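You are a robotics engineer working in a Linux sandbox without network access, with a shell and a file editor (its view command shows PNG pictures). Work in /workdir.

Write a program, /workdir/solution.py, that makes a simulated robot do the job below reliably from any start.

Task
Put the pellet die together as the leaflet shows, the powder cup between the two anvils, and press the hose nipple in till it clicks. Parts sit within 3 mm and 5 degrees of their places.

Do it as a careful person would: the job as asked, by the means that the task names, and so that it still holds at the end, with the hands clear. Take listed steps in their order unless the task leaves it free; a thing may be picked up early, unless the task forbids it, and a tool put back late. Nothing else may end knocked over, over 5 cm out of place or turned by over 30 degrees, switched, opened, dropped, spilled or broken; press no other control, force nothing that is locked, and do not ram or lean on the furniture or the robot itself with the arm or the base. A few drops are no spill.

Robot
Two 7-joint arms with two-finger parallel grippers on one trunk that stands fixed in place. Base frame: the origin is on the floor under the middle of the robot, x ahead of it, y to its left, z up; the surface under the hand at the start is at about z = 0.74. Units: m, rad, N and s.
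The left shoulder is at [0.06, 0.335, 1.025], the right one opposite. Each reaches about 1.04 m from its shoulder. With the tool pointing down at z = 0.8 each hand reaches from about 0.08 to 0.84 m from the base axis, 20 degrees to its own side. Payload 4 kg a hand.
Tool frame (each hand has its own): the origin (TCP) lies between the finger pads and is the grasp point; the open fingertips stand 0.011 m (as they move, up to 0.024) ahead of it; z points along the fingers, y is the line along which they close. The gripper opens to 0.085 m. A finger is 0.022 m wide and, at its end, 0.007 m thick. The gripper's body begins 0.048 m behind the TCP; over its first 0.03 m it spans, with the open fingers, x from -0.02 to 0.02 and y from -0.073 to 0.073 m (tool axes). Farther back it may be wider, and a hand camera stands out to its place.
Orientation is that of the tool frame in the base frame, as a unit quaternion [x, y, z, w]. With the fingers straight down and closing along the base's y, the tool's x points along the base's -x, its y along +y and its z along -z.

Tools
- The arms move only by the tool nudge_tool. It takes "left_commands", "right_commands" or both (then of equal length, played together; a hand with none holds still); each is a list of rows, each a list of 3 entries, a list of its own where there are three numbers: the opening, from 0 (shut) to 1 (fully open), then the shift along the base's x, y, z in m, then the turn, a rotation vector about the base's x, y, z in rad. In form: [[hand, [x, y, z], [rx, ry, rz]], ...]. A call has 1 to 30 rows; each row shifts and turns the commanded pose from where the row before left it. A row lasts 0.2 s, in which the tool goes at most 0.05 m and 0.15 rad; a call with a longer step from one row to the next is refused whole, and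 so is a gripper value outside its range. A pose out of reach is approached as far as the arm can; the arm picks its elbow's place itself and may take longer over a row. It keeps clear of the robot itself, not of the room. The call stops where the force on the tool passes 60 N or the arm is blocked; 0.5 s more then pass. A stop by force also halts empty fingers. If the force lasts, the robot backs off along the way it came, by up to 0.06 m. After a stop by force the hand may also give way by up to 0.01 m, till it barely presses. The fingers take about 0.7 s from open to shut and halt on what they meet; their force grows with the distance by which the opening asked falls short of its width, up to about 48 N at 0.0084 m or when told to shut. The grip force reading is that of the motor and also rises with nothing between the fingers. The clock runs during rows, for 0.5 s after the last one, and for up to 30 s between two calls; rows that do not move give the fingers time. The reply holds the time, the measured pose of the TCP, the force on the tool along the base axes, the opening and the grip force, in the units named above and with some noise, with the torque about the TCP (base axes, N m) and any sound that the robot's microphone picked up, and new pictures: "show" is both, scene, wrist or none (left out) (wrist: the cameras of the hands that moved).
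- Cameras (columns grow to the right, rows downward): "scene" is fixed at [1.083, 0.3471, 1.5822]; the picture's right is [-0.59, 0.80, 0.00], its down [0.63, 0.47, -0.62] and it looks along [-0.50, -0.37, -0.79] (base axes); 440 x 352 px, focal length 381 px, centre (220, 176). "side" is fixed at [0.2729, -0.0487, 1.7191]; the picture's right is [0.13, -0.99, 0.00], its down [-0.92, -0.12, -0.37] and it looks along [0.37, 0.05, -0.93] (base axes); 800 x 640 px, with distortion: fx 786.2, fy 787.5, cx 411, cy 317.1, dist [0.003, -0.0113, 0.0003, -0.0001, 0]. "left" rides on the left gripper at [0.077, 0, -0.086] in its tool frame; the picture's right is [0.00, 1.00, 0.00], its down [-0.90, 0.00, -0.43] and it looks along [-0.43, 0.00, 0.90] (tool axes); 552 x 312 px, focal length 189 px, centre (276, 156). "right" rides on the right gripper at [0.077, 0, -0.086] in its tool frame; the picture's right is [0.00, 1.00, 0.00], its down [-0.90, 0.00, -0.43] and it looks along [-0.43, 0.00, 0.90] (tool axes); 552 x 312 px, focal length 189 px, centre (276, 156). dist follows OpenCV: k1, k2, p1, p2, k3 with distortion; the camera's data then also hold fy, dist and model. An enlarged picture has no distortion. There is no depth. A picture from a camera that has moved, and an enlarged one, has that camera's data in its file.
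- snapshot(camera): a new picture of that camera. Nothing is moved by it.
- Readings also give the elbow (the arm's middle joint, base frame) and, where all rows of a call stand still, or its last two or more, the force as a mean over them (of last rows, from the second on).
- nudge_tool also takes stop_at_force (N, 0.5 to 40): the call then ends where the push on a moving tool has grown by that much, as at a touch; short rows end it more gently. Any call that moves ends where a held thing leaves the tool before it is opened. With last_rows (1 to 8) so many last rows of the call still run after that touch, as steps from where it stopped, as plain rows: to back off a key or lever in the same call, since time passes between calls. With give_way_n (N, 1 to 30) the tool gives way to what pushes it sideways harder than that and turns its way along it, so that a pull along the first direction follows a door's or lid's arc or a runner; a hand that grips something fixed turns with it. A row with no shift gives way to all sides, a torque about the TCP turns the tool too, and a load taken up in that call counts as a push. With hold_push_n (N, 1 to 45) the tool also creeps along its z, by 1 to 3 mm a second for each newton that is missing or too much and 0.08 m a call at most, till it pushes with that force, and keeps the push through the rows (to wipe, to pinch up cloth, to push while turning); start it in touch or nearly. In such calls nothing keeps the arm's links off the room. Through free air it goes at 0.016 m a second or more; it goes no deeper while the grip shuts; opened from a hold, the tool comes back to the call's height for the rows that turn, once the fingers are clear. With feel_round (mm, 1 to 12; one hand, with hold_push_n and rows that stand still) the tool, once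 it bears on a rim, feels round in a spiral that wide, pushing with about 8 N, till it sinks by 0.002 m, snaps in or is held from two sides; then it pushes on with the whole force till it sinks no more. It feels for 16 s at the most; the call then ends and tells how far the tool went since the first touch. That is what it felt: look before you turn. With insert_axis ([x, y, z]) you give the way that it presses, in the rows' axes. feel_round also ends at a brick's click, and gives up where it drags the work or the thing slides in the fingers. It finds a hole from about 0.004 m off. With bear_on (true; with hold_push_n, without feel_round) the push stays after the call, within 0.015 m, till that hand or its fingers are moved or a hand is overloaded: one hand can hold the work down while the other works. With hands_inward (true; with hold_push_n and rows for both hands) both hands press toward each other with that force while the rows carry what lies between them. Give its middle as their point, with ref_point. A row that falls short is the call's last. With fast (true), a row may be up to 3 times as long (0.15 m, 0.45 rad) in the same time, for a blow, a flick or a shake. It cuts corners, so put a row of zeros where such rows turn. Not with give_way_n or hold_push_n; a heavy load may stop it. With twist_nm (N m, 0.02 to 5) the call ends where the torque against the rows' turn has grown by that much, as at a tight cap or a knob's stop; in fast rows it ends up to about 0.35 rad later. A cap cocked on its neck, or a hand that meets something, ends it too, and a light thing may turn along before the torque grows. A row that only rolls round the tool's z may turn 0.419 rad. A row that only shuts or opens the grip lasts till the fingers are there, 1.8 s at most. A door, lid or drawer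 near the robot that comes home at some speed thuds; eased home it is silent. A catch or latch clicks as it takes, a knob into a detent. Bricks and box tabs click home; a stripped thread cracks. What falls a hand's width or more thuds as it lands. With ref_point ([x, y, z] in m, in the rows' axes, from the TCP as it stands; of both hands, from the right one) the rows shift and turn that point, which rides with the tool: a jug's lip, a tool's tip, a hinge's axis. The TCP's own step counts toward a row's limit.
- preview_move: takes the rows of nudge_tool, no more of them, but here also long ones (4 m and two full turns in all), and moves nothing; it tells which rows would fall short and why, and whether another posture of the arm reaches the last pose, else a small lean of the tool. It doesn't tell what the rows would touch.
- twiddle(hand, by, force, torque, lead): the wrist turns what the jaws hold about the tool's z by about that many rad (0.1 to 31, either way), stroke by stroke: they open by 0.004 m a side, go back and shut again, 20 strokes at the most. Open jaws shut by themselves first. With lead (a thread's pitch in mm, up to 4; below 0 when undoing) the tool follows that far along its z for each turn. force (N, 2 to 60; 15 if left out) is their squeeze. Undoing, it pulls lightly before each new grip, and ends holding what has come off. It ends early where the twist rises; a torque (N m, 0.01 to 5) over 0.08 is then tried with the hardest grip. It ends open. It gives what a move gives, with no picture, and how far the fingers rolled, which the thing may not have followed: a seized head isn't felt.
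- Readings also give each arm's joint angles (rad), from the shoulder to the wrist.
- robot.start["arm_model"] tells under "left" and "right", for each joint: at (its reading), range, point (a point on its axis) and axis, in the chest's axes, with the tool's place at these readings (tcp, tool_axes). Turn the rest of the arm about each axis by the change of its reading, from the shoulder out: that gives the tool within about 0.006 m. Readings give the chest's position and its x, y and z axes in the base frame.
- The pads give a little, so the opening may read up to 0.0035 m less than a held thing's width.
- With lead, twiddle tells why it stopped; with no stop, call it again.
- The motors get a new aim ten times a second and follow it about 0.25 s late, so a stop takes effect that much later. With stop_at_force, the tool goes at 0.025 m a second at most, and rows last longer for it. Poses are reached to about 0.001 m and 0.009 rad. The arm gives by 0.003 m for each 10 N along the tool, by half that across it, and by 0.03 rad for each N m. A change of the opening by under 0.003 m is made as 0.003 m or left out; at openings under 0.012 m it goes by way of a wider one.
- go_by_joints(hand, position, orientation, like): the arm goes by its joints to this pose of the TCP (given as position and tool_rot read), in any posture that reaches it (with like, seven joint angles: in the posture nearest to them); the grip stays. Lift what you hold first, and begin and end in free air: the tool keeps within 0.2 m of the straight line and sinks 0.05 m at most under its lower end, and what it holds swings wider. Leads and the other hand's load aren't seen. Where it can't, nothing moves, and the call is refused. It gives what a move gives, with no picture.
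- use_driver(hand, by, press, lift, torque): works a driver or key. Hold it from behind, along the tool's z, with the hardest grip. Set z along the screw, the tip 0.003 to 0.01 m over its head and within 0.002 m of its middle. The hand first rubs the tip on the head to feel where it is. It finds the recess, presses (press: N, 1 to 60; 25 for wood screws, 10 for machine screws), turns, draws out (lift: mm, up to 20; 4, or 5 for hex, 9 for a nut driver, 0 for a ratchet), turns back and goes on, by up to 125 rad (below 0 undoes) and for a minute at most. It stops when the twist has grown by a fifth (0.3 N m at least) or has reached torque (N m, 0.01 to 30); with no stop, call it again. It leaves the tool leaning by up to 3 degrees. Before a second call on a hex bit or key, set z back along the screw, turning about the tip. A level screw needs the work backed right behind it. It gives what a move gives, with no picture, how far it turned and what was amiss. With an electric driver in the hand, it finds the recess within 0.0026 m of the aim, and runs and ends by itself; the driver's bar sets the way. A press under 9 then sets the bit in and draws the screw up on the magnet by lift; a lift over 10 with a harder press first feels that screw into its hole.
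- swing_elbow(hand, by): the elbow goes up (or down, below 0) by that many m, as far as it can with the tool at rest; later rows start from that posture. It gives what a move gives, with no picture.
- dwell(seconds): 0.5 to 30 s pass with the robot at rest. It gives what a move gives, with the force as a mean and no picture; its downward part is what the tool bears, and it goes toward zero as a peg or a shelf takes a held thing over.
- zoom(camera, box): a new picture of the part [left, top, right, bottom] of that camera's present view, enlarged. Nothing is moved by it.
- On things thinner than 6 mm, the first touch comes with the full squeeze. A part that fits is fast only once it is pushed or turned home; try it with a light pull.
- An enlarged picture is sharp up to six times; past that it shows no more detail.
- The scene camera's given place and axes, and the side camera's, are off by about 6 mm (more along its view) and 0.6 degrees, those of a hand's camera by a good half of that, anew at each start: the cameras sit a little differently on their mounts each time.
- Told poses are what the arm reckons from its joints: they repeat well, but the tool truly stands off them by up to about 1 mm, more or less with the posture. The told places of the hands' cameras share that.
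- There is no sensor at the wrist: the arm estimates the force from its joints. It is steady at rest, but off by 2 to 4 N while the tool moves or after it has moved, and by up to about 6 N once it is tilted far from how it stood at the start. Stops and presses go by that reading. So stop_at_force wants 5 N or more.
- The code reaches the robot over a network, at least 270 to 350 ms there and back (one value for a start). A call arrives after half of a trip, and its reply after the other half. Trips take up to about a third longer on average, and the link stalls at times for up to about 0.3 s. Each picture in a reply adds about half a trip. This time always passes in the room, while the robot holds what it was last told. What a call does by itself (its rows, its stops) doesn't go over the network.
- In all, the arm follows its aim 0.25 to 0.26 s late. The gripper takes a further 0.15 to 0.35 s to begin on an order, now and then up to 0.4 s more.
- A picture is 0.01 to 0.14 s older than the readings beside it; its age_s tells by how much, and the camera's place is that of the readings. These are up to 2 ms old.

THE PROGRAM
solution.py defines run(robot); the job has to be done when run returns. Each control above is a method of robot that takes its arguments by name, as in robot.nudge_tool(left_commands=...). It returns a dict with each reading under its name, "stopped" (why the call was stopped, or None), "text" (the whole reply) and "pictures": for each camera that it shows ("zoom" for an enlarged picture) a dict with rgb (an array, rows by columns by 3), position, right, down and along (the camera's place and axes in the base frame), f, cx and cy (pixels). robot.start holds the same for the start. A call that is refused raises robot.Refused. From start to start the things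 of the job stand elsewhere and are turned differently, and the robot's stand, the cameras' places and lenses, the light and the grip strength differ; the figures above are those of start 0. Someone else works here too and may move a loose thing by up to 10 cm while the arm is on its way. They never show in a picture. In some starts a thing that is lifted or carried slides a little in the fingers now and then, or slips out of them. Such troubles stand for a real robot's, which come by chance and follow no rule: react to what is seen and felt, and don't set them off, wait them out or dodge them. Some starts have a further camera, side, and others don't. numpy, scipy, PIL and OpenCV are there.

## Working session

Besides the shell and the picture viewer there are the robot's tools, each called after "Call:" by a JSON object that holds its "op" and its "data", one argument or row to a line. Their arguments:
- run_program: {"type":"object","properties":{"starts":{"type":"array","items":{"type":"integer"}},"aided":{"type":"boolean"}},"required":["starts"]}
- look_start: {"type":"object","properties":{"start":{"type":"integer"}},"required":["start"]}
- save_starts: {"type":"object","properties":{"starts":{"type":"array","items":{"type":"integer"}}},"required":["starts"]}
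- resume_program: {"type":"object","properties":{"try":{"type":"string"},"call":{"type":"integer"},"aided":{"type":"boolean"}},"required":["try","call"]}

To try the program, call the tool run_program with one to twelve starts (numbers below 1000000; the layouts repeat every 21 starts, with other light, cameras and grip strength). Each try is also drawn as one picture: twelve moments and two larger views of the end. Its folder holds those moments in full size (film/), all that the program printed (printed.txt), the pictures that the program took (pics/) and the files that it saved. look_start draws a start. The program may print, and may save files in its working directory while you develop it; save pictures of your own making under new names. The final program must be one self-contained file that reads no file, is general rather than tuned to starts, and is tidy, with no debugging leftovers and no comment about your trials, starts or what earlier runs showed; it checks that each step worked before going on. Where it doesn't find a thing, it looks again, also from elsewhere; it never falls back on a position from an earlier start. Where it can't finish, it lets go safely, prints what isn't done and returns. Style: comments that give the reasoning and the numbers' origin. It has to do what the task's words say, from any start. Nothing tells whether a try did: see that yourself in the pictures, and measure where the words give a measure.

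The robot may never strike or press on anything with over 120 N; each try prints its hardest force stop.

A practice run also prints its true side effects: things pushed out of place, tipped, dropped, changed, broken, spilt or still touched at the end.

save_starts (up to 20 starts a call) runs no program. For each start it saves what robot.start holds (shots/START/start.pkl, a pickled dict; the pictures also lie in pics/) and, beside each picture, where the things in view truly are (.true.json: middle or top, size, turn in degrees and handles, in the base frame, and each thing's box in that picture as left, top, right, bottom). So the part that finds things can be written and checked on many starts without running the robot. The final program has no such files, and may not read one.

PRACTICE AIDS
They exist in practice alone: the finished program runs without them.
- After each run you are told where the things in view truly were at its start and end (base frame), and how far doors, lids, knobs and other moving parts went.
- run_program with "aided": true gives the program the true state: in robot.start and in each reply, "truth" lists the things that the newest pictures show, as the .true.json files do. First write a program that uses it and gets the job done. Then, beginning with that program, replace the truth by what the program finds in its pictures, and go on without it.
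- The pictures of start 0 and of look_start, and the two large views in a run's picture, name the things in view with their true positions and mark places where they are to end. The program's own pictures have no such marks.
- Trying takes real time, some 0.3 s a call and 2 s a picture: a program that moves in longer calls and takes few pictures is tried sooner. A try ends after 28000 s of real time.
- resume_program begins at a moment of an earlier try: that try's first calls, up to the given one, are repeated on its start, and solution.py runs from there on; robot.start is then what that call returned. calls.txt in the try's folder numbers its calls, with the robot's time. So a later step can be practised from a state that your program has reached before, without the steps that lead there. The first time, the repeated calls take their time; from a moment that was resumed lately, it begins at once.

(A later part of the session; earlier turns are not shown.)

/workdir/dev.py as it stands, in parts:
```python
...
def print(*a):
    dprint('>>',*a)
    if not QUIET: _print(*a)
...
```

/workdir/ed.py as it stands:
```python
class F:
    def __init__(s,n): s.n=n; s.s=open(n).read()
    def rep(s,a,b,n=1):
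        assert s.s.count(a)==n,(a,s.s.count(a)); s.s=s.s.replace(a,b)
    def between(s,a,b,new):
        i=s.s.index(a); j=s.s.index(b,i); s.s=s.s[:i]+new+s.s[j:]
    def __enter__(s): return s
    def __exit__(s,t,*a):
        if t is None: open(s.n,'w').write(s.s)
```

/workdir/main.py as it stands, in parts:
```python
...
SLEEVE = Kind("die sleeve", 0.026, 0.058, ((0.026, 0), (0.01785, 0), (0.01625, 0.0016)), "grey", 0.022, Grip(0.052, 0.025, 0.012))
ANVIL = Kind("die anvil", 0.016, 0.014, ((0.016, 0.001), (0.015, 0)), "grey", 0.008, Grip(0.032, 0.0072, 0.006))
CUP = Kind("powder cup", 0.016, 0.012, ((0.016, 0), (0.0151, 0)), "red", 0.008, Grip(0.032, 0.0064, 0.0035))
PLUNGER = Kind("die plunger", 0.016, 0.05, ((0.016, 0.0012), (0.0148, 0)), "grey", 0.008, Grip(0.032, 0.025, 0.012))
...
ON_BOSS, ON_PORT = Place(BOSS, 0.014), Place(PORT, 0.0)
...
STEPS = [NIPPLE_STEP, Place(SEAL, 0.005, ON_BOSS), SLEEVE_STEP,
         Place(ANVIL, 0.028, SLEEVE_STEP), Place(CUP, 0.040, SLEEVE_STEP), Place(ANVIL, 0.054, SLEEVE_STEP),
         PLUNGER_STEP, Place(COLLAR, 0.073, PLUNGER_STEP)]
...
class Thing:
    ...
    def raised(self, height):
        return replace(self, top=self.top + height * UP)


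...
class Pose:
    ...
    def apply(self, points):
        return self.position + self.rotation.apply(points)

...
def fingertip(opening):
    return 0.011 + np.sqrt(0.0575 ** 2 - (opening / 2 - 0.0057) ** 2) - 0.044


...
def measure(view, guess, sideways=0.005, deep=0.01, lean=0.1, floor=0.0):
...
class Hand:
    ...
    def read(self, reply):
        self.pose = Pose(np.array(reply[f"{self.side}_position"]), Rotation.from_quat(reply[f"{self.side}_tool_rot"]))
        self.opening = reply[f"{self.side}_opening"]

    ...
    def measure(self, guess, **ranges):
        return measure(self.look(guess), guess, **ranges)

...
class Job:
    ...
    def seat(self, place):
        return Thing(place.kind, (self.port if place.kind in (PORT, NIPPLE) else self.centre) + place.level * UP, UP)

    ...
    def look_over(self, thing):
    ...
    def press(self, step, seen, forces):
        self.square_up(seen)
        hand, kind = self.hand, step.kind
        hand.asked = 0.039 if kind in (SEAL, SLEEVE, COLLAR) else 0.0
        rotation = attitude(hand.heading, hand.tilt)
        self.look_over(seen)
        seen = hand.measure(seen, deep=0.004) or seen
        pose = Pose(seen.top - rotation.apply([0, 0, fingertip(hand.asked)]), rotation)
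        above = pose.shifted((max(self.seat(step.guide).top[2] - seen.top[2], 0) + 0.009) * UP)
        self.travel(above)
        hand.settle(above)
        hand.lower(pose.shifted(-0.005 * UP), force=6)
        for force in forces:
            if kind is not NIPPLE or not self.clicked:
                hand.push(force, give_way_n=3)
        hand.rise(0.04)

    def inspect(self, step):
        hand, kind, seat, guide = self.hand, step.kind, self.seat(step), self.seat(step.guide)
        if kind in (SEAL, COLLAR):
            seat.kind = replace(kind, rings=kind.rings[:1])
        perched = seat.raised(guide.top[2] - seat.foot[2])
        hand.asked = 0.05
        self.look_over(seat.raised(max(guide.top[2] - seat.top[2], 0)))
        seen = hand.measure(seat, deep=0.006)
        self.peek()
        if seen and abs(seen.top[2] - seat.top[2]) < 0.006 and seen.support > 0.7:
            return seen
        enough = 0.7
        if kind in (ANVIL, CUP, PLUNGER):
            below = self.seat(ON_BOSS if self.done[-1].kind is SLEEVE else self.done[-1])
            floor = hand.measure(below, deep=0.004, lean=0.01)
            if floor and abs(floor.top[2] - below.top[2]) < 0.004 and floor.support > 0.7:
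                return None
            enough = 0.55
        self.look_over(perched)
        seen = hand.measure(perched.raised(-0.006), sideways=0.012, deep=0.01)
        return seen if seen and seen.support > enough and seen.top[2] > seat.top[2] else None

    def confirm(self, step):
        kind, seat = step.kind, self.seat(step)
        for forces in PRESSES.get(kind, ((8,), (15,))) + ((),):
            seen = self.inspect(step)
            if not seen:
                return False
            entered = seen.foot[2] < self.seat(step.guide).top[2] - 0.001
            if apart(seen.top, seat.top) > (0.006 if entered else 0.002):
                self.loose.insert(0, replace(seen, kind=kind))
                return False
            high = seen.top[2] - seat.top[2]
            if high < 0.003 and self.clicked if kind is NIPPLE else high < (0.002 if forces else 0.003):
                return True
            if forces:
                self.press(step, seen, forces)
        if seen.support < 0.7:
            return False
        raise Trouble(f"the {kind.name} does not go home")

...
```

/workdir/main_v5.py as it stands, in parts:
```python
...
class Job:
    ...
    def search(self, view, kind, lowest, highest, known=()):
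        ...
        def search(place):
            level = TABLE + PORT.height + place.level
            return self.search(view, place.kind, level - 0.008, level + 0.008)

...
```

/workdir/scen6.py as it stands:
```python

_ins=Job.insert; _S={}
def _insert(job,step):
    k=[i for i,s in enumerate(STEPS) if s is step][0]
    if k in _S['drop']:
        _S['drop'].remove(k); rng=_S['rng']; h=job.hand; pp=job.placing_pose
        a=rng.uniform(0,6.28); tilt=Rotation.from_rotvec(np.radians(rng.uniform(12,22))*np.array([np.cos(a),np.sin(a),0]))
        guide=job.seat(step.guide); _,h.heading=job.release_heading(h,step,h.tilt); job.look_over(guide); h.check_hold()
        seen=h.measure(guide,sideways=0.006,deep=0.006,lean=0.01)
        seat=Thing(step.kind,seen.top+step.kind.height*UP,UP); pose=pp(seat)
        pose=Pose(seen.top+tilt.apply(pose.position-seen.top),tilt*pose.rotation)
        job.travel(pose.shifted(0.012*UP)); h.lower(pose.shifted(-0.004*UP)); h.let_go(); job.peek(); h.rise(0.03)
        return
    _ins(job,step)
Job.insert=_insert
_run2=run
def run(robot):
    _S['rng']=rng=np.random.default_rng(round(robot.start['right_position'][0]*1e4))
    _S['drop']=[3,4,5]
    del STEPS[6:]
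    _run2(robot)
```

```bash
cd /workdir && python3 - <<'E'
import glob,pickle,numpy as np,re
v=[]
for f in sorted(glob.glob('runs/02[1-9]*/log.txt')+glob.glob('runs/03*/log.txt')):
    L=open(f).read().split('\n')
    for i,l in enumerate(L):
        if 'MEAS inspect' in l and i>1 and 'PEEK' in L[i-1] and 'MEAS inspect' in L[i-2]:
            m=re.search(r'inspect (\w+) (\w+) sup (\S+) top \[(.*?)\] d \[(.*?)\]',l)
            v.append((m[1],float(m[3]),float(m[5].split()[2]),f[5:17]))
for k in ('base','anvil','cup'):
    print(k,sorted((s,d) for n,s,d,f in v if n==k and s>0.3))
    print('  low',sum(1 for n,s,d,f in v if n==k and s<=0.3))
E
```

```text
base [(0.43, -0.0), (0.43, -0.0), (0.46, -0.1), (0.48, -0.6), (0.84, -1.2), (0.84, -0.6), (0.85, -0.2), (0.85, 0.2), (0.86, -0.4), (0.86, -0.3), (0.87, 1.0), (0.88, -0.5), (0.88, -0.0), (0.88, 0.7), (0.89, -1.4), (0.89, -0.4), (0.89, -0.0), (0.89, 1.2), (0.9, -0.7), (0.91, -1.3), (0.91, -0.6), (0.91, -0.5), (0.92, -0.8), (0.95, -0.4)]
  low 34
anvil [(0.46, 5.7), (0.49, 5.3), (0.53, 5.4), (0.56, 5.2), (0.79, -1.3), (0.79, -0.1), (0.82, -0.3), (0.84, -1.3), (0.86, -1.2), (0.86, -0.9), (0.86, -0.1), (0.89, -1.3), (0.89, -0.5), (0.9, -0.2), (0.93, -0.2), (0.93, -0.1), (0.94, -0.1), (0.94, -0.0), (0.94, 0.1), (0.95, -0.4), (0.95, -0.4), (0.95, -0.2), (0.95, -0.1), (0.95, -0.0), (0.95, 0.0), (0.96, -0.3), (0.96, -0.1), (0.96, 0.0), (0.97, -0.5), (0.97, -0.2), (0.97, -0.1), (0.97, -0.1), (0.97, -0.1), (0.97, 0.0), (0.97, -0.0), (0.97, 0.1), (0.98, -0.3), (0.98, -0.2), (0.98, -0.2), (0.98, -0.2), (0.98, -0.1), (0.98, -0.1), (0.98, 0.0), (0.98, 0.2), (0.98, 0.2), (0.98, 0.4), (0.98, 0.7), (0.98, 0.8), (0.99, -0.2), (0.99, -0.1), (0.99, -0.1), (0.99, -0.0), (0.99, 0.0), (0.99, 0.1), (0.99, 0.7), (1.0, -0.7), (1.0, -0.4), (1.0,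 -0.3), (1.0, -0.3), (1.0, -0.2), (1.0, -0.2), (1.0, -0.1), (1.0, -0.1), (1.0, -0.1), (1.0, -0.0), (1.0, -0.0), (1.0, -0.0), (1.0, -0.0), (1.0, 0.0), (1.0, 0.3), (1.0, 0.7), (1.0, 0.9)]
  low 0
cup [(0.85, 0.3), (0.86, 0.2), (0.86, 0.4), (0.88, -0.0), (0.89, 0.6), (0.9, -0.0), (0.9, 0.1), (0.9, 0.6), (0.91, 0.5), (0.93, 0.3), (0.93, 0.4), (0.93, 0.5), (0.93, 0.7), (0.93, 0.8), (0.93, 1.0), (0.94, 0.6), (0.94, 0.7), (0.95, 0.1), (0.95, 0.4), (0.95, 0.5), (0.95, 0.7), (0.95, 0.7), (0.96, 0.8), (0.97, 0.6), (0.98, 0.2), (0.98, 0.7)]
  low 2
```

```bash
cd /workdir && cp main.py main_v7.py && python3 - <<'E'
from ed import F
with F('main.py') as f:
    f.between("        enough = 0.7\n","    def confirm(",'''        if in_bore := kind in (ANVIL, CUP, PLUNGER):
            below = self.seat(ON_BOSS if self.done[-1].kind is SLEEVE else self.done[-1])
            floor = hand.measure(below, deep=0.004, lean=0.01)
            if floor and abs(floor.top[2] - below.top[2]) < 0.004 and floor.support > 0.7:
                return None
        self.look_over(perched)
        for deep in 0.004, 0.01:
            seen = hand.measure(perched.raised(-0.006), sideways=0.012, deep=deep)
            if seen and seen.support > (0.55 if in_bore else 0.7) and seen.top[2] > seat.top[2]:
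                return seen
        return perched if in_bore else None

''')
    f.rep('''        if seen.support < 0.7:
            return False
''','')
    f.rep('''        pose = Pose(seen.top - rotation.apply([0, 0, fingertip(hand.asked)]), rotation)
''','''        uphill = -0.025 * seen.axis * [1, 1, 0] * (kind in (ANVIL, CUP))
        pose = Pose(seen.top + uphill - rotation.apply([0, 0, fingertip(hand.asked)]), rotation)
''')
with F('scen6.py') as f:
    f.rep("    del STEPS[6:]\n","")
    f.rep("rng.uniform(12,22)","rng.uniform(10,18)")
    f.rep("_S['drop']=[3,4,5]","_S['drop']=[3,4,5,6]")
E
cat main.py dev.py scen6.py > solution.py; python3 -c "import solution"; grep -n "def confirm" -A22 main.py
```

```text
1080:    def confirm(self, step):
1081-        kind, seat = step.kind, self.seat(step)
1082-        for forces in PRESSES.get(kind, ((8,), (15,))) + ((),):
1083-            seen = self.inspect(step)
1084-            if not seen:
1085-                return False
1086-            entered = seen.foot[2] < self.seat(step.guide).top[2] - 0.001
1087-            if apart(seen.top, seat.top) > (0.006 if entered else 0.002):
1088-                self.loose.insert(0, replace(seen, kind=kind))
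1089-                return False
1090-            high = seen.top[2] - seat.top[2]
1091-            if high < 0.003 and self.clicked if kind is NIPPLE else high < (0.002 if forces else 0.003):
1092-                return True
1093-            if forces:
1094-                self.press(step, seen, forces)
1095-        raise Trouble(f"the {kind.name} does not go home")
1096-
1097-    def fit(self, step):
1098-        vain_searches = 0
1099-        for attempt in range(14):
1100-            try:
1101-                if not self.hand.held:
1102-                    if attempt and self.centre is not None and self.confirm(step):
```

Call:
{"op": "run_program", "data": {
  "starts": [104,99,101,97],
  "aided": true
}}

```text
start 104: the program ran to its end; ended at 471 s after 294 calls; force stops 0; side effects: none; picture: runs/035_start104/film.png
truly, at the start (base frame, m): die base middle [0.687, 0.108, 0.758], turned -86.0 degrees; base seal middle [0.653, 0.327, 0.756], turned -89.0 degrees; die sleeve middle [0.629, 0.43, 0.775], turned -65.0 degrees; sealing collar middle [0.623, 0.224, 0.745], turned 81.0 degrees; die anvil middle [0.661, -0.115, 0.753], turned -85.0 degrees; die anvil middle [0.727, -0.187, 0.753], turned -85.0 degrees; garnet powder cup middle [0.66, -0.192, 0.752], turned -85.0 degrees; die plunger middle [0.581, 0.082, 0.765], turned -127.0 degrees; hose nipple middle [0.721, -0.112, 0.77], turned -85.0 degrees; anvil board middle [0.719, -0.152, 0.75], turned -85.0 degrees
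truly, at the end (base frame, m): die base middle [0.685, 0.102, 0.758], turned -87.0 degrees; base seal middle [0.686, 0.102, 0.764], turned -124.0 degrees; die sleeve middle [0.685, 0.102, 0.796], turned -102.0 degrees; sealing collar middle [0.686, 0.102, 0.83], turned 72.0 degrees; die anvil middle [0.685, 0.102, 0.783], turned 2.0 degrees; die anvil middle [0.685, 0.102, 0.809], turned -58.0 degrees; garnet powder cup middle [0.685, 0.102, 0.796], turned -62.0 degrees; die plunger middle [0.685, 0.102, 0.841], turned -121.0 degrees; hose nipple middle [0.688, 0.052, 0.773], turned -72.0 degrees; sleeve board middle [0.704, 0.359, 0.747], turned -89.0 degrees; anvil board middle [0.719, -0.152, 0.75], turned -85.0 degrees
Trying again: the fingers did not close on the die anvil alone.
Trying again: the die anvil has slipped out of the fingers.
Trying again: the fingers did not close on the die anvil alone.
Trying again: the right hand was held up on its way.

start 99: the program ran to its end; ended at 483 s after 294 calls; force stops 0; side effects: none; picture: runs/035_start99/film.png
truly, at the start (base frame, m): die base middle [0.707, 0.111, 0.758], turned -128.0 degrees; base seal middle [0.67, 0.299, 0.756], turned -82.0 degrees; die sleeve middle [0.5, 0.261, 0.769], turned 112.0 degrees; sealing collar middle [0.801, 0.391, 0.751], turned 122.0 degrees; die anvil middle [0.655, -0.108, 0.753], turned -90.0 degrees; die anvil middle [0.715, -0.185, 0.753], turned -90.0 degrees; garnet powder cup middle [0.666, -0.178, 0.752], turned -108.0 degrees; die plunger middle [0.687, -0.277, 0.765], turned 172.0 degrees; hose nipple middle [0.715, -0.11, 0.77], turned -90.0 degrees; sleeve board middle [0.717, 0.337, 0.747], turned -82.0 degrees; anvil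 board middle [0.71, -0.15, 0.75], turned -90.0 degrees
truly, at the end (base frame, m): die base middle [0.707, 0.111, 0.758], turned -128.0 degrees; base seal middle [0.707, 0.111, 0.765], turned -119.0 degrees; die sleeve middle [0.707, 0.111, 0.796], turned 102.0 degrees; sealing collar middle [0.707, 0.112, 0.83], turned 92.0 degrees; die anvil middle [0.706, 0.111, 0.783], turned -73.0 degrees; die anvil middle [0.707, 0.111, 0.809], turned -72.0 degrees; garnet powder cup middle [0.707, 0.111, 0.796], turned -93.0 degrees; die plunger middle [0.707, 0.112, 0.841], turned -157.0 degrees; hose nipple middle [0.676, 0.071, 0.773], turned -71.0 degrees; sleeve board middle [0.716, 0.337, 0.747], turned -82.0 degrees; anvil board middle [0.71, -0.15, 0.75], turned -90.0 degrees
Trying again: the right hand was held up on its way.
Trying again: the right hand was held up on its way.

start 101: the program ran to its end; ended at 485 s after 314 calls; force stops 0; side effects: none; picture: runs/035_start101/film.png
truly, at the start (base frame, m): die base middle [0.684, 0.068, 0.758], turned -92.0 degrees; base seal middle [0.653, 0.325, 0.756], turned -71.0 degrees; die sleeve middle [0.549, 0.187, 0.769], turned -159.0 degrees; sealing collar middle [0.692, 0.194, 0.745], turned -95.0 degrees; die anvil middle [0.655, -0.108, 0.753], turned -90.0 degrees; die anvil middle [0.715, -0.185, 0.753], turned -90.0 degrees; garnet powder cup middle [0.648, -0.185, 0.752], turned -90.0 degrees; die plunger middle [0.796, -0.008, 0.765], turned -123.0 degrees; hose nipple middle [0.715, -0.11, 0.77], turned -90.0 degrees; anvil board middle [0.71, -0.15, 0.75], turned -90.0 degrees; sleeve board middle [0.692, 0.373, 0.747], turned -71.0 degrees
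truly, at the end (base frame, m): die base middle [0.684, 0.068, 0.758], turned -92.0 degrees; base seal middle [0.685, 0.068, 0.764], turned -102.0 degrees; die sleeve middle [0.684, 0.068, 0.796], turned -152.0 degrees; sealing collar middle [0.684, 0.068, 0.83], turned -102.0 degrees; die anvil middle [0.685, 0.068, 0.783], turned -78.0 degrees; die anvil middle [0.684, 0.068, 0.809], turned -71.0 degrees; garnet powder cup middle [0.684, 0.068, 0.796], turned -71.0 degrees; die plunger middle [0.684, 0.068, 0.841], turned -120.0 degrees; hose nipple middle [0.682, 0.018, 0.773], turned -80.0 degrees; sleeve board middle [0.691, 0.372, 0.747], turned -71.0 degrees; anvil board middle [0.71, -0.15, 0.75], turned -90.0 degrees
Trying again: the die sleeve has slipped out of the fingers.
  lies [('sleeve', [0.594, 0.145, 0.766], 90)]
Trying again: the die anvil does not go home.

start 97: the program ran to its end; ended at 402 s after 245 calls; force stops 0; side effects: none; picture: runs/035_start97/film.png
truly, at the start (base frame, m): die base middle [0.663, 0.069, 0.758], turned -97.0 degrees; base seal middle [0.642, 0.319, 0.756], turned -86.0 degrees; die sleeve middle [0.784, 0.153, 0.769], turned -110.0 degrees; sealing collar middle [0.684, 0.218, 0.745], turned 48.0 degrees; die anvil middle [0.669, -0.097, 0.753], turned 14.0 degrees; die anvil middle [0.715, -0.185, 0.753], turned -90.0 degrees; garnet powder cup middle [0.648, -0.185, 0.752], turned -90.0 degrees; die plunger middle [0.61, -0.036, 0.765], turned -1.0 degrees; hose nipple middle [0.715, -0.11, 0.77], turned -90.0 degrees; anvil board middle [0.71, -0.15, 0.75], turned -90.0 degrees; sleeve board middle [0.692, 0.354, 0.747], turned -86.0 degrees
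truly, at the end (base frame, m): die base middle [0.663, 0.069, 0.758], turned -97.0 degrees; base seal middle [0.663, 0.069, 0.764], turned -129.0 degrees; die sleeve middle [0.663, 0.069, 0.796], turned -120.0 degrees; sealing collar middle [0.663, 0.068, 0.83], turned 35.0 degrees; die anvil middle [0.663, 0.069, 0.783], turned 27.0 degrees; die anvil middle [0.663, 0.069, 0.809], turned -76.0 degrees; garnet powder cup middle [0.663, 0.069, 0.796], turned -70.0 degrees; die plunger middle [0.663, 0.069, 0.841], turned 3.0 degrees; hose nipple middle [0.657, 0.02, 0.773], turned -78.0 degrees; sleeve board middle [0.69, 0.351, 0.747], turned -86.0 degrees; anvil board middle [0.71, -0.15, 0.75], turned -90.0 degrees
Trying again: the die anvil has slipped out of the fingers.
  lies [('anvil', [0.663, 0.069, 0.783], 0), ('anvil', [0.677, -0.093, 0.753], 0)]
```

```bash
cd /workdir && for s in 101 104 99 97; do echo == $s; ./lg 035_start$s | grep -E "MEAS (press)|PEEK|>>|hold_push" | grep -v -E "nipple|seal|sleeve|ask39" | head -50 | cut -c1-150; done
```

```text
== 101
#52 t84.7 l n10 ask0.0 {'hold_push_n': 18 'give_way_n': 3} [0.6817 0.018 0.8163] F [-2.4 1.2 17.2] o 0.0 g 34.0 heard: snap
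PEEK 104 []
PEEK 186 [('anvil' [0.684 0.068 0.826] 15)]
PEEK 189 [('anvil' [0.684 0.068 0.826] 15)]
#194 MEAS press anvil ok sup 0.81 top [0.6816 0.0691 0.8314] d [ 0.2 -0.6  0.4] lean 13.4 err [-1.   0.3 -1.4] tt 15
#197 t314.0 l n10 ask0.0 {'hold_push_n': 8 'give_way_n': 3} [0.687 0.0666 0.8578] F [-2.2 0.7 8.3] o 0.0 g 35.3 
PEEK 201 [('anvil' [0.684 0.068 0.826] 14)]
#206 MEAS press anvil ok sup 0.79 top [0.6818 0.0691 0.8315] d [-0.1  0.1  0.2] lean 13.0 err [-1.   0.1 -1.3] tt 14
#209 t331.0 l n10 ask0.0 {'hold_push_n': 15 'give_way_n': 3} [0.6861 0.065 0.8578] F [-3.2 1.8 14.7] o 0.0 g 35.5 
PEEK 213 [('anvil' [0.684 0.068 0.826] 15)]
>> Trying again: the die anvil does not go home.
PEEK 218 [('anvil' [0.684 0.068 0.826] 15)]
#223 MEAS press anvil ok sup 0.78 top [0.682  0.0693 0.8316] d [-0.1  0.1  0.3] lean 13.3 err [-0.9  0.1 -1.2] tt 15
#226 t350.9 l n10 ask0.0 {'hold_push_n': 8 'give_way_n': 3} [0.6866 0.0654 0.8584] F [0.1 0.7 8.0] o 0.0 g 35.7 
PEEK 230 [('anvil' [0.684 0.068 0.826] 15)]
#235 MEAS press anvil ok sup 0.74 top [0.6819 0.0692 0.8314] d [-0.3 -0.1 -0.1] lean 13.6 err [-1.  -0.  -1.4] tt 15
#238 t366.3 l n10 ask0.0 {'hold_push_n': 15 'give_way_n': 3} [0.6865 0.0646 0.8579] F [-1.1 1.9 14.6] o 0.0 g 28.0 
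PEEK 242 [('anvil' [0.685 0.068 0.783] 0)]
PEEK 257 [('cup' [0.684 0.068 0.796] 0)]
PEEK 260 [('cup' [0.684 0.068 0.796] 0)]
PEEK 274 [('anvil' [0.685 0.068 0.783] 0) ('anvil' [0.684 0.068 0.809] 0)]
PEEK 277 [('anvil' [0.685 0.068 0.783] 0) ('anvil' [0.684 0.068 0.809] 0)]
PEEK 292 [('plunger' [0.686 0.071 0.843] 10)]
PEEK 295 [('plunger' [0.684 0.068 0.841] 0)]
PEEK 308 [('collar' [0.684 0.068 0.875] 0)]
PEEK 309 [('collar' [0.684 0.068 0.83] 0)]
PEEK 310 [('collar' [0.684 0.068 0.83] 0)]
PEEK 313 [('collar' [0.684 0.068 0.83] 0)]
== 104
#55 t92.5 l n10 ask0.0 {'hold_push_n': 18 'give_way_n': 3} [0.6924 0.0576 0.8175] F [-1.6 -0.3 18.4] o 0.0 g 38.3 
#56 t95.3 l n10 ask0.0 {'hold_push_n': 24 'give_way_n': 3} [0.6907 0.0588 0.8168] F [-2.1 -0.1 24.4] o 0.0 g 37.9 heard: snap
PEEK 143 [('anvil' [0.685 0.101 0.826] 14)]
PEEK 146 [('anvil' [0.685 0.101 0.826] 14)]
>> Trying again: the fingers did not close on the die anvil alone.
PEEK 158 [('anvil' [0.686 0.102 0.826] 15)]
>> Trying again: the die anvil has slipped out of the fingers.
PEEK 171 [('anvil' [0.685 0.101 0.826] 15)]
>> Trying again: the fingers did not close on the die anvil alone.
PEEK 185 [('anvil' [0.685 0.101 0.826] 14)]
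PEEK 202 [('anvil' [0.686 0.102 0.837] 0)]
#205 t337.7 l n10 ask26.0 {'hold_push_n': 8 'feel_round': 3} [0.6818 0.1051 0.8511] F [2.4 -6.8 5.8] o 0.0319 g 23.2 the left tool went since the firs
PEEK 205 [('anvil' [0.684 0.104 0.826] 9)]
PEEK 206 [('anvil' [0.685 0.102 0.783] 0)]
PEEK 210 [('anvil' [0.685 0.102 0.783] 0)]
>> Trying again: the right hand was held up on its way.
PEEK 230 [('cup' [0.684 0.102 0.835] 1)]
PEEK 231 [('cup' [0.685 0.102 0.825] 0)]
PEEK 232 [('cup' [0.685 0.102 0.796] 0)]
PEEK 236 [('cup' [0.685 0.102 0.796] 0)]
PEEK 250 [('anvil' [0.685 0.102 0.783] 0) ('anvil' [0.685 0.102 0.809] 0)]
PEEK 254 [('anvil' [0.685 0.102 0.783] 0) ('anvil' [0.685 0.102 0.809] 0)]
PEEK 269 [('plunger' [0.685 0.102 0.841] 0)]
PEEK 272 [('plunger' [0.685 0.102 0.841] 0)]
PEEK 288 [('collar' [0.685 0.102 0.874] 0)]
PEEK 289 [('collar' [0.686 0.102 0.83] 0)]
PEEK 290 [('collar' [0.686 0.102 0.83] 0)]
PEEK 293 [('collar' [0.686 0.102 0.83] 0)]
== 99
#60 t99.5 l n10 ask0.0 {'hold_push_n': 18 'give_way_n': 3} [0.6767 0.0723 0.8175] F [-2.9 0.6 18.1] o 0.0 g 49.4 
#61 t102.3 l n10 ask0.0 {'hold_push_n': 24 'give_way_n': 3} [0.6764 0.0721 0.8172] F [0.1 0.1 23.8] o 0.0 g 50.2 
#62 t105.2 l n10 ask0.0 {'hold_push_n': 30 'give_way_n': 3} [0.6755 0.0733 0.8163] F [0.1 1.6 30.4] o 0.0 g 49.5 heard: snap
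PEEK 159 [('anvil' [0.707 0.111 0.825] 12)]
PEEK 162 [('anvil' [0.707 0.111 0.825] 12)]
#167 MEAS press anvil ok sup 0.81 top [0.7093 0.1135 0.8316] d [ 0.9 -0.1  0. ] lean 9.6 err [ 1.2  2.3 -0.3] tt 12
#171 t271.5 l n10 ask0.0 {'hold_push_n': 8 'give_way_n': 3} [0.7049 0.1121 0.818] F [1.3 1.2 0.4] o 0.0 g 47.9 
PEEK 174 [('anvil' [0.707 0.111 0.783] 0)]
PEEK 188 [('cup' [0.707 0.111 0.825] 20)]
PEEK 192 [('cup' [0.707 0.111 0.825] 20)]
#197 MEAS press cup ok sup 0.95 top [0.7063 0.1118 0.8309] d [-1.4 -1.1  0.1] lean 20.6 err [ 1.2 -0.1  0.2] tt 20
#203 t322.7 l n10 ask0.0 {'hold_push_n': 8 'give_way_n': 3} [0.7147 0.1083 0.8533] F [0.9 0.9 7.1] o 0.0 g 48.4 
PEEK 207 [('cup' [0.707 0.111 0.825] 20)]
#212 MEAS press cup ok sup 1.00 top [0.7074 0.1117 0.8308] d [ 0.2  0.2 -0. ] lean 20.0 err [-1.5  1.4  0.2] tt 20
#216 t340.4 l n10 ask0.0 {'hold_push_n': 15 'give_way_n': 3} [0.7018 0.115 0.8571] F [1.3 2.1 14.8] o 0.0 g 48.0 
PEEK 220 [('cup' [0.707 0.111 0.796] 0)]
>> Trying again: the right hand was held up on its way.
PEEK 238 [('anvil' [0.707 0.111 0.783] 0) ('anvil' [0.707 0.111 0.837] 0)]
PEEK 239 [('anvil' [0.707 0.111 0.783] 0) ('anvil' [0.707 0.112 0.824] 0)]
PEEK 240 [('anvil' [0.707 0.111 0.783] 0) ('anvil' [0.707 0.111 0.809] 0)]
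PEEK 244 [('anvil' [0.707 0.111 0.783] 0) ('anvil' [0.707 0.111 0.809] 0)]
>> Trying again: the right hand was held up on its way.
PEEK 264 [('plunger' [0.707 0.111 0.855] 0)]
PEEK 265 [('plunger' [0.707 0.112 0.841] 0)]
PEEK 266 [('plunger' [0.707 0.112 0.841] 0)]
PEEK 270 [('plunger' [0.707 0.112 0.841] 0)]
PEEK 285 [('collar' [0.707 0.114 0.876] 0)]
#288 t471.6 l n10 ask41.0 {'hold_push_n': 8 'feel_round': 3} [0.705 0.1134 0.8486] F [-3.2 -5.7 9.9] o 0.0455 g 27.1 the left tool went since the firs
PEEK 288 [('collar' [0.707 0.112 0.83] 0)]
PEEK 289 [('collar' [0.707 0.112 0.83] 0)]
PEEK 293 [('collar' [0.707 0.112 0.83] 0)]
== 97
#51 t84.7 l n10 ask0.0 {'hold_push_n': 18 'give_way_n': 3} [0.6571 0.0178 0.8179] F [-1.4 0.9 18.1] o 0.0 g 41.9 
#52 t87.5 l n10 ask0.0 {'hold_push_n': 24 'give_way_n': 3} [0.6573 0.0179 0.8178] F [-1.7 0.6 23.6] o 0.0 g 41.9 
#53 t90.4 l n10 ask0.0 {'hold_push_n': 30 'give_way_n': 3} [0.6572 0.0181 0.8177] F [-0.4 0.4 29.1] o 0.0 g 41.2 
#54 t93.3 l n10 ask0.0 {'hold_push_n': 36 'give_way_n': 3} [0.6579 0.0189 0.8173] F [-0.8 1.3 35.2] o 0.0 g 42.0 
#55 t96.2 l n10 ask0.0 {'hold_push_n': 42 'give_way_n': 3} [0.6564 0.0181 0.8168] F [-0.9 -0.1 42.4] o 0.0 g 41.8 heard: snap
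PEEK 127 [('anvil' [0.663 0.069 0.783] 0)]
PEEK 130 [('anvil' [0.663 0.069 0.783] 0)]
PEEK 145 [('cup' [0.663 0.069 0.825] 12)]
PEEK 148 [('cup' [0.663 0.069 0.825] 12)]
#154 MEAS press cup ok sup 1.00 top [0.6636 0.0659 0.8308] d [ 0.7 -1.3  0.3] lean 12.1 err [-0. -2. -0.] tt 12
#159 t259.7 l n10 ask0.0 {'hold_push_n': 8 'give_way_n': 3} [0.6613 0.0706 0.8263] F [3.1 -3.3 1.2] o 0.0 g 41.6 
PEEK 162 [('cup' [0.662 0.069 0.796] 0)]
>> Trying again: the die anvil has slipped out of the fingers.
PEEK 174 [('anvil' [0.663 0.069 0.783] 0)]
>>   lies [('anvil' [0.663 0.069 0.783] 0) ('anvil' [0.677 -0.093 0.753] 0)]
PEEK 200 [('anvil' [0.663 0.069 0.783] 0) ('anvil' [0.663 0.068 0.835] 0)]
PEEK 201 [('anvil' [0.663 0.069 0.783] 0) ('anvil' [0.662 0.069 0.824] 0)]
PEEK 202 [('anvil' [0.663 0.069 0.783] 0) ('anvil' [0.663 0.069 0.809] 0)]
PEEK 205 [('anvil' [0.663 0.069 0.783] 0) ('anvil' [0.663 0.069 0.809] 0)]
PEEK 220 [('plunger' [0.663 0.068 0.841] 2)]
PEEK 223 [('plunger' [0.663 0.069 0.841] 0)]
PEEK 239 [('collar' [0.662 0.068 0.874] 0)]
PEEK 240 [('collar' [0.663 0.068 0.83] 0)]
PEEK 241 [('collar' [0.663 0.068 0.83] 0)]
PEEK 244 [('collar' [0.663 0.068 0.83] 0)]
```

```bash
cd /workdir && ./lg 035_start104 | awk '/PEEK 143/,/PEEK 210/' | cut -c1-210 | head -90; ./lg 035_start104 | grep -E "MEAS (insert|_insert)" | cut -c1-130
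```

```text
PEEK 143 [('anvil' [0.685 0.101 0.826] 14)]
#144 t232.2 l n4 ask40.0  [0.6825 0.0967 0.8835] F [0.7 -0.2 -1.1] o 0.0409 g 0.1 
#145 t233.9 l n2 ask50.0  [0.6446 0.1262 0.8802] F [1.7 -0.5 -0.1] o 0.0496 g 0.1 
#146 MEAS inspect anvil NO sup 0.18 top [0.6871 0.1071 0.7956] d [ 0.5 -1.1  5.9] lean 9.0 err [  2.6   7.1 -37.3] tt 14
PEEK 146 [('anvil' [0.685 0.101 0.826] 14)]
#147 MEAS inspect base NO sup 0.14 top [0.6828 0.1091 0.7793] d [-3.8  0.9  3.5] lean 0.0 err [-2.2  7.1  3.3] tt 0
#148 t236.4 l n1 ask50.0  [0.644 0.1267 0.8932] F [1.3 0.0 -0.6] o 0.0496 g 0.0 
#149 MEAS inspect anvil ok sup 0.89 top [0.6838 0.1004 0.8324] d [-2.8 -7.8 -0.4] lean 14.7 err [-0.   0.7 -0.4] tt 14
PLAN die anvil left [ 0. 16.]  
#150 t238.8 l n3 ask44.0  [0.6377 0.1023 0.8875] F [1.5 -0.1 0.2] o 0.0437 g 0.0 
#151 MEAS aim_at anvil ok sup 0.88 top [0.6839 0.1005 0.8323] d [ 0.1  0.1 -0.1] lean 14.0 err [ 0.   0.8 -0.5] tt 14
#152 t240.7 l n3 ask44.0  [0.6781 0.0932 0.8652] F [1.2 0.8 -0.5] o 0.0437 g 0.0 
#153 MEAS aim_at anvil ok sup 0.84 top [0.6841 0.1006 0.8323] d [0.1 0.1 0. ] lean 14.1 err [ 0.2  0.9 -0.5] tt 14
#154 t243.3 l n6 ask44.0 {'saf': 8} [0.6807 0.0962 0.8529] F [-0.2 -0.9 3.5] o 0.044 g 0.4 
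#155 t245.4 l n1 ask26.0  [0.6806 0.0966 0.8559] F [-1.4 -0.9 7.2] o 0.0283 g 16.8 
#156 t247.5 l n1 ask44.0  [0.6811 0.0968 0.8557] F [1.8 -1.0 -0.9] o 0.0445 g 0.0 
>> Trying again: the fingers did not close on the die anvil alone.
#157 t249.1 l n3 ask50.0  [0.6409 0.112 0.8787] F [1.0 -1.3 -0.8] o 0.0504 g 0.1 
#158 MEAS inspect anvil NO sup 0.20 top [0.6855 0.1075 0.7971] d [-1.1 -0.6  7.4] lean 10.4 err [ -0.2   4.3 -35.7] tt 15
PEEK 158 [('anvil' [0.686 0.102 0.826] 15)]
#159 MEAS inspect base NO sup 0.18 top [0.6878 0.1085 0.7762] d [1.2 0.3 0.4] lean 0.0 err [2.8 6.5 0.2] tt 0
#160 t251.5 l n1 ask50.0  [0.6404 0.1108 0.893] F [1.4 -0.5 -0.9] o 0.0504 g 0.0 
#161 MEAS inspect anvil ok sup 0.89 top [0.6848 0.1002 0.8325] d [-1.8 -7.9 -0.3] lean 15.1 err [-0.5 -0.1 -0.3] tt 15
#162 t255.2 l n11 ask50.0  [0.5599 0.3997 0.98] F [1.7 0.2 -0.8] o 0.0504 g 0.1 
PLAN die anvil right [42. 16.]  
#163 t260.2 r n17 ask44.0  [0.6513 0.064 0.8791] F [-0.4 -0.6 -1.0] o 0.0445 g 0.0 
#164 MEAS aim_at anvil ok sup 0.86 top [0.6841 0.099  0.8318] d [-0.7 -1.3 -0.6] lean 14.5 err [-1.2 -1.4 -0.9] tt 15
#165 t262.3 r n3 ask44.0  [0.6798 0.0902 0.8633] F [-1.3 -1.5 -0.4] o 0.0445 g 0.1 
#166 MEAS aim_at anvil ok sup 0.89 top [0.6839 0.0989 0.8319] d [-0.2 -0.1  0. ] lean 15.1 err [-1.4 -1.5 -0.9] tt 15
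#167 t264.6 r n5 ask44.0 {'saf': 8} [0.6819 0.093 0.8515] F [-1.5 -1.9 2.3] o 0.0448 g 0.4 
#168 t266.1 r n1 ask26.0  [0.6816 0.0929 0.8534] F [-3.3 -3.2 3.9] o 0.0308 g 22.0 
#169 t267.4 r n3 ask26.0  [0.6818 0.0934 0.8712] F [0.0 -1.6 -0.3] o 0.0255 g 0.0 stopped in row 3 (right hand): the held thing left the tool; the commanded pose is now the measured one
>> Trying again: the die anvil has slipped out of the fingers.
#170 t269.9 r n3 ask50.0  [0.6534 0.0735 0.8697] F [-0.2 -0.5 0.2] o 0.0507 g 0.1 
#171 MEAS inspect anvil NO sup 0.17 top [0.6838 0.1054 0.7947] d [-2.8 -2.7  5. ] lean 8.2 err [ -0.6   5.2 -38.2] tt 15
PEEK 171 [('anvil' [0.685 0.101 0.826] 15)]
#172 MEAS inspect base NO sup 0.13 top [0.6838 0.1072 0.778 ] d [-2.9 -1.   2.2] lean 0.0 err [-1.3  5.2  2. ] tt 0
#173 t272.4 r n1 ask50.0  [0.653 0.0737 0.8836] F [-1.0 -0.4 0.3] o 0.0507 g 0.0 
#174 MEAS inspect anvil ok sup 0.95 top [0.6842 0.0983 0.8325] d [-2.4 -9.9 -0.2] lean 14.6 err [-0.6 -0.9 -0.2] tt 15
#175 t277.4 r n17 ask50.0  [0.5595 -0.4001 0.9808] F [-0.3 -0.3 1.4] o 0.0507 g 0.0 
PLAN die anvil left [-42.  16.]  
#176 t280.2 l n10 ask44.0  [0.6516 0.1303 0.8882] F [0.3 0.1 -0.2] o 0.0445 g 0.1 
#177 MEAS aim_at anvil ok sup 0.82 top [0.6851 0.0994 0.8324] d [ 0.9  1.1 -0.2] lean 14.4 err [ 0.2  0.1 -0.4] tt 15
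#178 t282.4 l n3 ask44.0  [0.684 0.0908 0.8652] F [0.2 0.3 -0.8] o 0.0445 g 0.1 
#179 MEAS aim_at anvil ok sup 0.78 top [0.685  0.0998 0.8321] d [-0.   0.4 -0.2] lean 14.5 err [ 0.2  0.5 -0.6] tt 15
#180 t285.0 l n6 ask44.0 {'saf': 8} [0.684 0.0953 0.8524] F [1.3 -1.2 2.1] o 0.0448 g 0.3 
#181 t287.5 l n1 ask26.0  [0.6838 0.0947 0.8571] F [2.0 -0.5 -0.5] o 0.0272 g 0.1 stopped in row 1 (left hand): the held thing left the tool; the commanded pose is now the measured one
#182 t289.1 l n1 ask44.0  [0.6837 0.0946 0.857] F [2.1 -0.5 -0.7] o 0.044 g 0.1 
>> Trying again: the fingers did not close on the die anvil alone.
#183 t291.3 l n3 ask50.0  [0.6544 0.1389 0.8858] F [1.2 0.1 -0.9] o 0.0501 g 0.0 
#184 t292.5 l n1 ask50.0  [0.654 0.1413 0.8801] F [1.8 -0.4 0.0] o 0.0501 g 0.0 
#185 MEAS inspect anvil NO sup 0.18 top [0.6857 0.1069 0.7972] d [-0.9 -1.2  7.5] lean 8.7 err [  0.2   5.  -35.7] tt 14
PEEK 185 [('anvil' [0.685 0.101 0.826] 14)]
#186 MEAS inspect base NO sup 0.18 top [0.6807 0.1081 0.7728] d [-6.  -0.1 -2.9] lean 0.0 err [-4.3  6.1 -3.2] tt 0
#187 t295.7 l n1 ask50.0  [0.6537 0.1409 0.8938] F [2.2 -0.6 -1.0] o 0.0501 g 0.0 
#188 MEAS inspect anvil ok sup 0.86 top [0.6849 0.0999 0.8327] d [-1.8 -8.2 -0.1] lean 14.7 err [ 0.2  0.7 -0.1] tt 14
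PLAN die anvil left [-91.  16.]  
#189 t298.9 l n7 ask44.0  [0.6876 0.1463 0.8872] F [1.1 0.1 -0.2] o 0.044 g 0.0 
#190 MEAS aim_at anvil ok sup 0.81 top [0.6849 0.0996 0.8327] d [ 0.  -0.3  0. ] lean 14.4 err [ 0.3  0.3 -0.1] tt 14
#191 t301.4 l n2 ask44.0  [0.6833 0.0932 0.8642] F [1.5 -0.8 -0.6] o 0.044 g 0.0 
#192 MEAS aim_at anvil ok sup 0.78 top [0.6849 0.0999 0.8321] d [ 0.   0.3 -0.6] lean 13.9 err [ 0.3  0.5 -0.7] tt 14
#193 t304.8 l n6 ask44.0 {'saf': 8} [0.6842 0.0957 0.851] F [1.2 0.0 -0.2] o 0.044 g 0.0 
#194 t306.9 l n1 ask26.0  [0.6834 0.096 0.8506] F [0.5 -0.1 -0.8] o 0.0319 g 23.3 
#195 t308.3 l n3 ask26.0  [0.6834 0.0955 0.8723] F [0.8 -0.1 -1.8] o 0.0319 g 23.5 
#196 MEAS check_hold anvil ok sup 0.79 top [0.6854 0.0989 0.854 ] d [-0.4  0.6 -0.5] lean 14.0 err [-0.3 -0.5 -0.8] tt 14
#197 t311.9 l n11 ask26.0  [0.6408 0.1278 0.8806] F [1.5 -0.1 -2.2] o 0.0319 g 23.5 
#198 MEAS check_hold anvil ok sup 0.60 top [0.6419 0.1272 0.861 ] d [-0.1  0.1 -0.2] lean 0.3 err [-0.1  0.2 -1. ] tt 0
#199 MEAS insert sleeve ok sup 0.99 top [0.6854 0.1019 0.8246] d [-1.2 -6.3 -0.1] lean 0.1 err [ 0.4 -0.2 -0.4] tt 0
#200 t314.8 l n3 ask26.0  [0.6854 0.1014 0.8624] F [0.6 0.1 -1.1] o 0.0319 g 23.6 
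#201 MEAS check_hold anvil ok sup 0.75 top [0.6866 0.1019 0.8433] d [0.  0.  0.1] lean 0.4 err [ 0.5 -0.1 -0.7] tt 0
#202 t316.7 l n1 ask26.0  [0.6853 0.1016 0.8624] F [0.7 0.1 -0.9] o 0.0319 g 23.9 
PEEK 202 [('anvil' [0.686 0.102 0.837] 0)]
#203 t318.7 l n6 ask26.0 {'saf': 7} [0.6857 0.1012 0.8557] F [1.4 0.3 -2.2] o 0.0319 g 23.8 stopped in row 6 (left hand): FORCE
#204 t320.2 l n4 ask26.0 {'saf': 7} [0.6853 0.1014 0.8547] F [0.0 1.2 -0.9] o 0.0319 g 23.9 stopped in row 3 (left hand): FORCE
#205 t337.7 l n10 ask26.0 {'hold_push_n': 8 'feel_round': 3} [0.6818 0.1051 0.8511] F [2.4 -6.8 5.8] o 0.0319 g 23.2 the left tool went since the first touch: [-0.0036 0.0036 -0.0035]
PEEK 205 [('anvil' [0.684 0.104 0.826] 9)]
#206 t340.1 l n1 ask40.0  [0.6826 0.1038 0.8508] F [1.3 -0.1 -0.6] o 0.0409 g 0.1 
PEEK 206 [('anvil' [0.685 0.102 0.783] 0)]
#207 t341.9 l n4 ask40.0  [0.6812 0.1108 0.8759] F [1.8 0.4 -1.8] o 0.0409 g 0.1 
#208 t342.9 l n1 ask40.0  [0.6832 0.1034 0.883] F [1.1 0.6 -1.5] o 0.0409 g 0.1 
#209 t344.6 l n2 ask50.0  [0.6431 0.12 0.8804] F [1.3 -1.0 -1.2] o 0.0501 g 0.0 
#210 MEAS inspect anvil ok sup 0.96 top [0.6852 0.1023 0.7896] d [-0.2  0.4  0. ] lean 4.2 err [ 0.2 -0.2 -0.4] tt 0
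PEEK 210 [('anvil' [0.685 0.102 0.783] 0)]
#38 MEAS insert port ok sup 1.00 top [0.6894 0.0567 0.7618] d [-0.1 -0.1 -0.2] lean 0.0 
#71 MEAS insert base ok sup 0.99 top [0.6869 0.1081 0.7755] d [ 1.5 -0.4 -0.3] lean 0.3 err [-0.1  0.2 -0.5] tt 0
#118 MEAS insert base ok sup 0.98 top [0.6866 0.1082 0.7758] d [-0.3  0.1  0.2] lean 0.0 err [-0.4  0.2 -0.2] tt 0
#140 MEAS _insert sleeve ok sup 0.99 top [0.6856 0.1022 0.825 ] d [-1.  -6.   0.2] lean 0.1 err [ 0.6  0.1 -0. ] tt 0
#199 MEAS insert sleeve ok sup 0.99 top [0.6854 0.1019 0.8246] d [-1.2 -6.3 -0.1] lean 0.1 err [ 0.4 -0.2 -0.4] tt 0
#222 MEAS _insert sleeve ok sup 0.98 top [0.6842 0.1015 0.8252] d [-1.2 -0.4  0.6] lean 0.1 err [-0.7 -0.5  0.2] tt 0
#227 MEAS insert sleeve ok sup 0.98 top [0.684  0.1015 0.8254] d [-1.4 -0.4  0.8] lean 0.2 err [-0.9 -0.6  0.4] tt 0
#247 MEAS _insert sleeve ok sup 0.98 top [0.6843 0.1008 0.8252] d [ 0.2 -0.6 -0.2] lean 0.2 err [-0.7 -1.2  0.2] tt 0
#266 MEAS _insert sleeve ok sup 1.00 top [0.6846 0.1024 0.8245] d [ 0.5  0.9 -1. ] lean 0.0 err [-0.4  0.4 -0.5] tt 0
#283 MEAS insert plunger ok sup 0.95 top [0.6848 0.1026 0.8646] d [ 0.8  1.1 -1.8] lean 0.2 err [-0.1  0.7 -1.4] tt 0
```

```bash
cd /workdir && ./lg 035_start104 | awk '/^#104 /,/^#141 /' | cut -c1-330
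```

```text
#104 t170.8 l n5 ask39.0  [0.6817 0.1096 0.7898] F [1.5 -0.3 0.2] o 0.0392 g 0.1 stopped in row 5 (left hand): the held thing left the tool; the commanded pose is now the measured one
#105 t172.5 l n4 ask39.0  [0.6873 0.1069 0.8294] F [1.7 -0.5 -0.9] o 0.0392 g 0.0 
#106 t174.3 l n4 ask50.0  [0.6202 0.0871 0.8475] F [1.4 -0.4 -0.5] o 0.0504 g 0.1 
#107 MEAS inspect seal ok sup 0.85 top [0.6869 0.1075 0.766 ] d [ 0.  -0.5 -0.6] lean 0.3 err [-0.1 -0.4 -0.5] tt 0
PEEK 107 [('seal' [0.687 0.108 0.764] 0)]
PLAN die sleeve left [10. 16.]  
#108 t178.2 l n12 ask64.0  [0.5831 0.4243 0.8584] F [1.8 -0.7 -0.8] o 0.0644 g 0.0 
#109 MEAS aim_at sleeve ok sup 0.97 top [0.6292 0.4301 0.8035] d [ 1.2 -0.6  0.6] lean 2.0 err [ 0.7 -0.7 -0.5] tt 0
#110 t180.3 l n3 ask64.0  [0.6295 0.4296 0.8337] F [1.6 0.1 -1.0] o 0.0644 g 0.1 
#111 MEAS aim_at sleeve ok sup 0.94 top [0.6295 0.4301 0.8035] d [0.3 0.  0.1] lean 0.3 err [ 0.5  0.  -0.5] tt 0
#112 t184.0 l n11 ask64.0 {'saf': 8} [0.6296 0.43 0.801] F [1.6 -0.5 0.2] o 0.0644 g 0.0 
#113 t185.8 l n1 ask40.0  [0.6298 0.4301 0.8014] F [1.3 -1.1 1.0] o 0.0515 g 47.4 
#114 t187.3 l n3 ask40.0  [0.6293 0.4296 0.8226] F [1.1 -0.7 -6.7] o 0.0515 g 47.8 
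#115 MEAS check_hold sleeve ok sup 0.93 top [0.6292 0.4298 0.8254] d [-0.9 -0.1  0. ] lean 0.5 err [ 0.4 -0.1  0.4] tt 0
#116 t191.3 l n13 ask40.0  [0.6415 0.128 0.8741] F [0.5 0.1 -7.6] o 0.0515 g 47.8 
#117 MEAS check_hold sleeve ok sup 0.90 top [0.641  0.1281 0.8762] d [0. 0. 0.] lean 0.3 err [ 0.1 -0.   0.2] tt 0
#118 MEAS insert base ok sup 0.98 top [0.6866 0.1082 0.7758] d [-0.3  0.1  0.2] lean 0.0 err [-0.4  0.2 -0.2] tt 0
#119 t194.0 l n4 ask40.0  [0.6883 0.1064 0.8362] F [1.5 -0.9 -5.7] o 0.0515 g 47.8 
#120 MEAS check_hold sleeve ok sup 0.94 top [0.688  0.1077 0.8378] d [-0.   0.  -0.1] lean 0.3 err [ 0.9 -0.3 -0.2] tt 1
#121 t195.6 l n1 ask40.0  [0.6878 0.1084 0.8351] F [1.9 -0.3 -5.8] o 0.0515 g 47.9 
#122 t196.8 l n1 ask40.0  [0.6879 0.1082 0.8353] F [2.0 -0.5 -6.0] o 0.0515 g 47.9 
#123 t197.8 l n1 ask40.0  [0.688 0.1082 0.8354] F [2.0 -0.4 -6.0] o 0.0515 g 47.8 
PEEK 123 [('sleeve' [0.687 0.109 0.809] 0)]
#124 t200.2 l n7 ask40.0 {'saf': 7} [0.6867 0.1033 0.8246] F [0.3 -3.6 -2.2] o 0.0515 g 47.2 stopped in row 7 (left hand): FORCE
PEEK 124 [('sleeve' [0.684 0.104 0.802] 3)]
#125 t202.1 l n1 ask60.0  [0.6869 0.1033 0.8249] F [0.2 -0.2 -0.2] o 0.0599 g 0.1 
PEEK 125 [('sleeve' [0.685 0.102 0.796] 0)]
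#126 t203.7 l n4 ask60.0  [0.688 0.108 0.8572] F [0.6 -0.5 -0.6] o 0.0599 g 0.0 
#127 t204.8 l n1 ask60.0  [0.6867 0.1029 0.8594] F [0.5 0.7 -0.4] o 0.0599 g 0.0 
#128 t206.2 l n2 ask50.0  [0.6442 0.1261 0.8796] F [2.0 -0.9 -0.7] o 0.0501 g 0.0 
#129 MEAS inspect sleeve ok sup 0.94 top [0.6856 0.1025 0.8248] d [-1.  -5.7  0.1] lean 1.9 err [-0.1 -0.1 -0.1] tt 0
PEEK 129 [('sleeve' [0.685 0.102 0.796] 0)]
PLAN die anvil left [-37.  16.]  
#130 t210.1 l n8 ask44.0  [0.6237 -0.0874 0.8628] F [0.9 0.8 -0.6] o 0.044 g 0.1 
#131 MEAS aim_at anvil ok sup 1.00 top [ 0.6607 -0.1146  0.7595] d [1.1 2.3 0.5] lean 1.8 err [-0.4  0.6 -0.5] tt 0
#132 t213.5 l n6 ask44.0  [0.6594 -0.1153 0.7933] F [1.3 -0.5 -1.1] o 0.044 g 0.1 
#133 MEAS aim_at anvil ok sup 0.79 top [ 0.6607 -0.1149  0.7591] d [-0.  -0.4 -0.4] lean 0.7 err [-0.4  0.1 -0.9] tt 0
#134 t216.8 l n6 ask44.0 {'saf': 8} [0.6596 -0.1152 0.7781] F [1.8 -0.6 0.4] o 0.044 g 0.0 
#135 t218.8 l n1 ask26.0  [0.6598 -0.115 0.7775] F [2.2 -0.5 0.2] o 0.0319 g 24.2 
#136 t220.2 l n3 ask26.0  [0.6594 -0.1142 0.7998] F [0.9 -0.3 -1.5] o 0.0319 g 23.4 
#137 MEAS check_hold anvil ok sup 0.91 top [ 0.6604 -0.1142  0.7817] d [-1.1  0.2  0.2] lean 0.3 err [ 0.3 -0.2 -0.3] tt 0
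#138 t224.0 l n12 ask26.0  [0.6401 0.1271 0.8797] F [0.8 0.1 -1.7] o 0.0319 g 23.5 
#139 MEAS check_hold anvil ok sup 0.66 top [0.6415 0.1277 0.8619] d [-0.1  0.1 -0.3] lean 0.9 err [ 0.4 -0.3 -0.1] tt 1
#140 MEAS _insert sleeve ok sup 0.99 top [0.6856 0.1022 0.825 ] d [-1.  -6.   0.2] lean 0.1 err [ 0.6  0.1 -0. ] tt 0
#141 t227.0 l n3 ask26.0  [0.6824 0.0962 0.8684] F [0.4 0.1 -1.3] o 0.0319 g 23.7 
```

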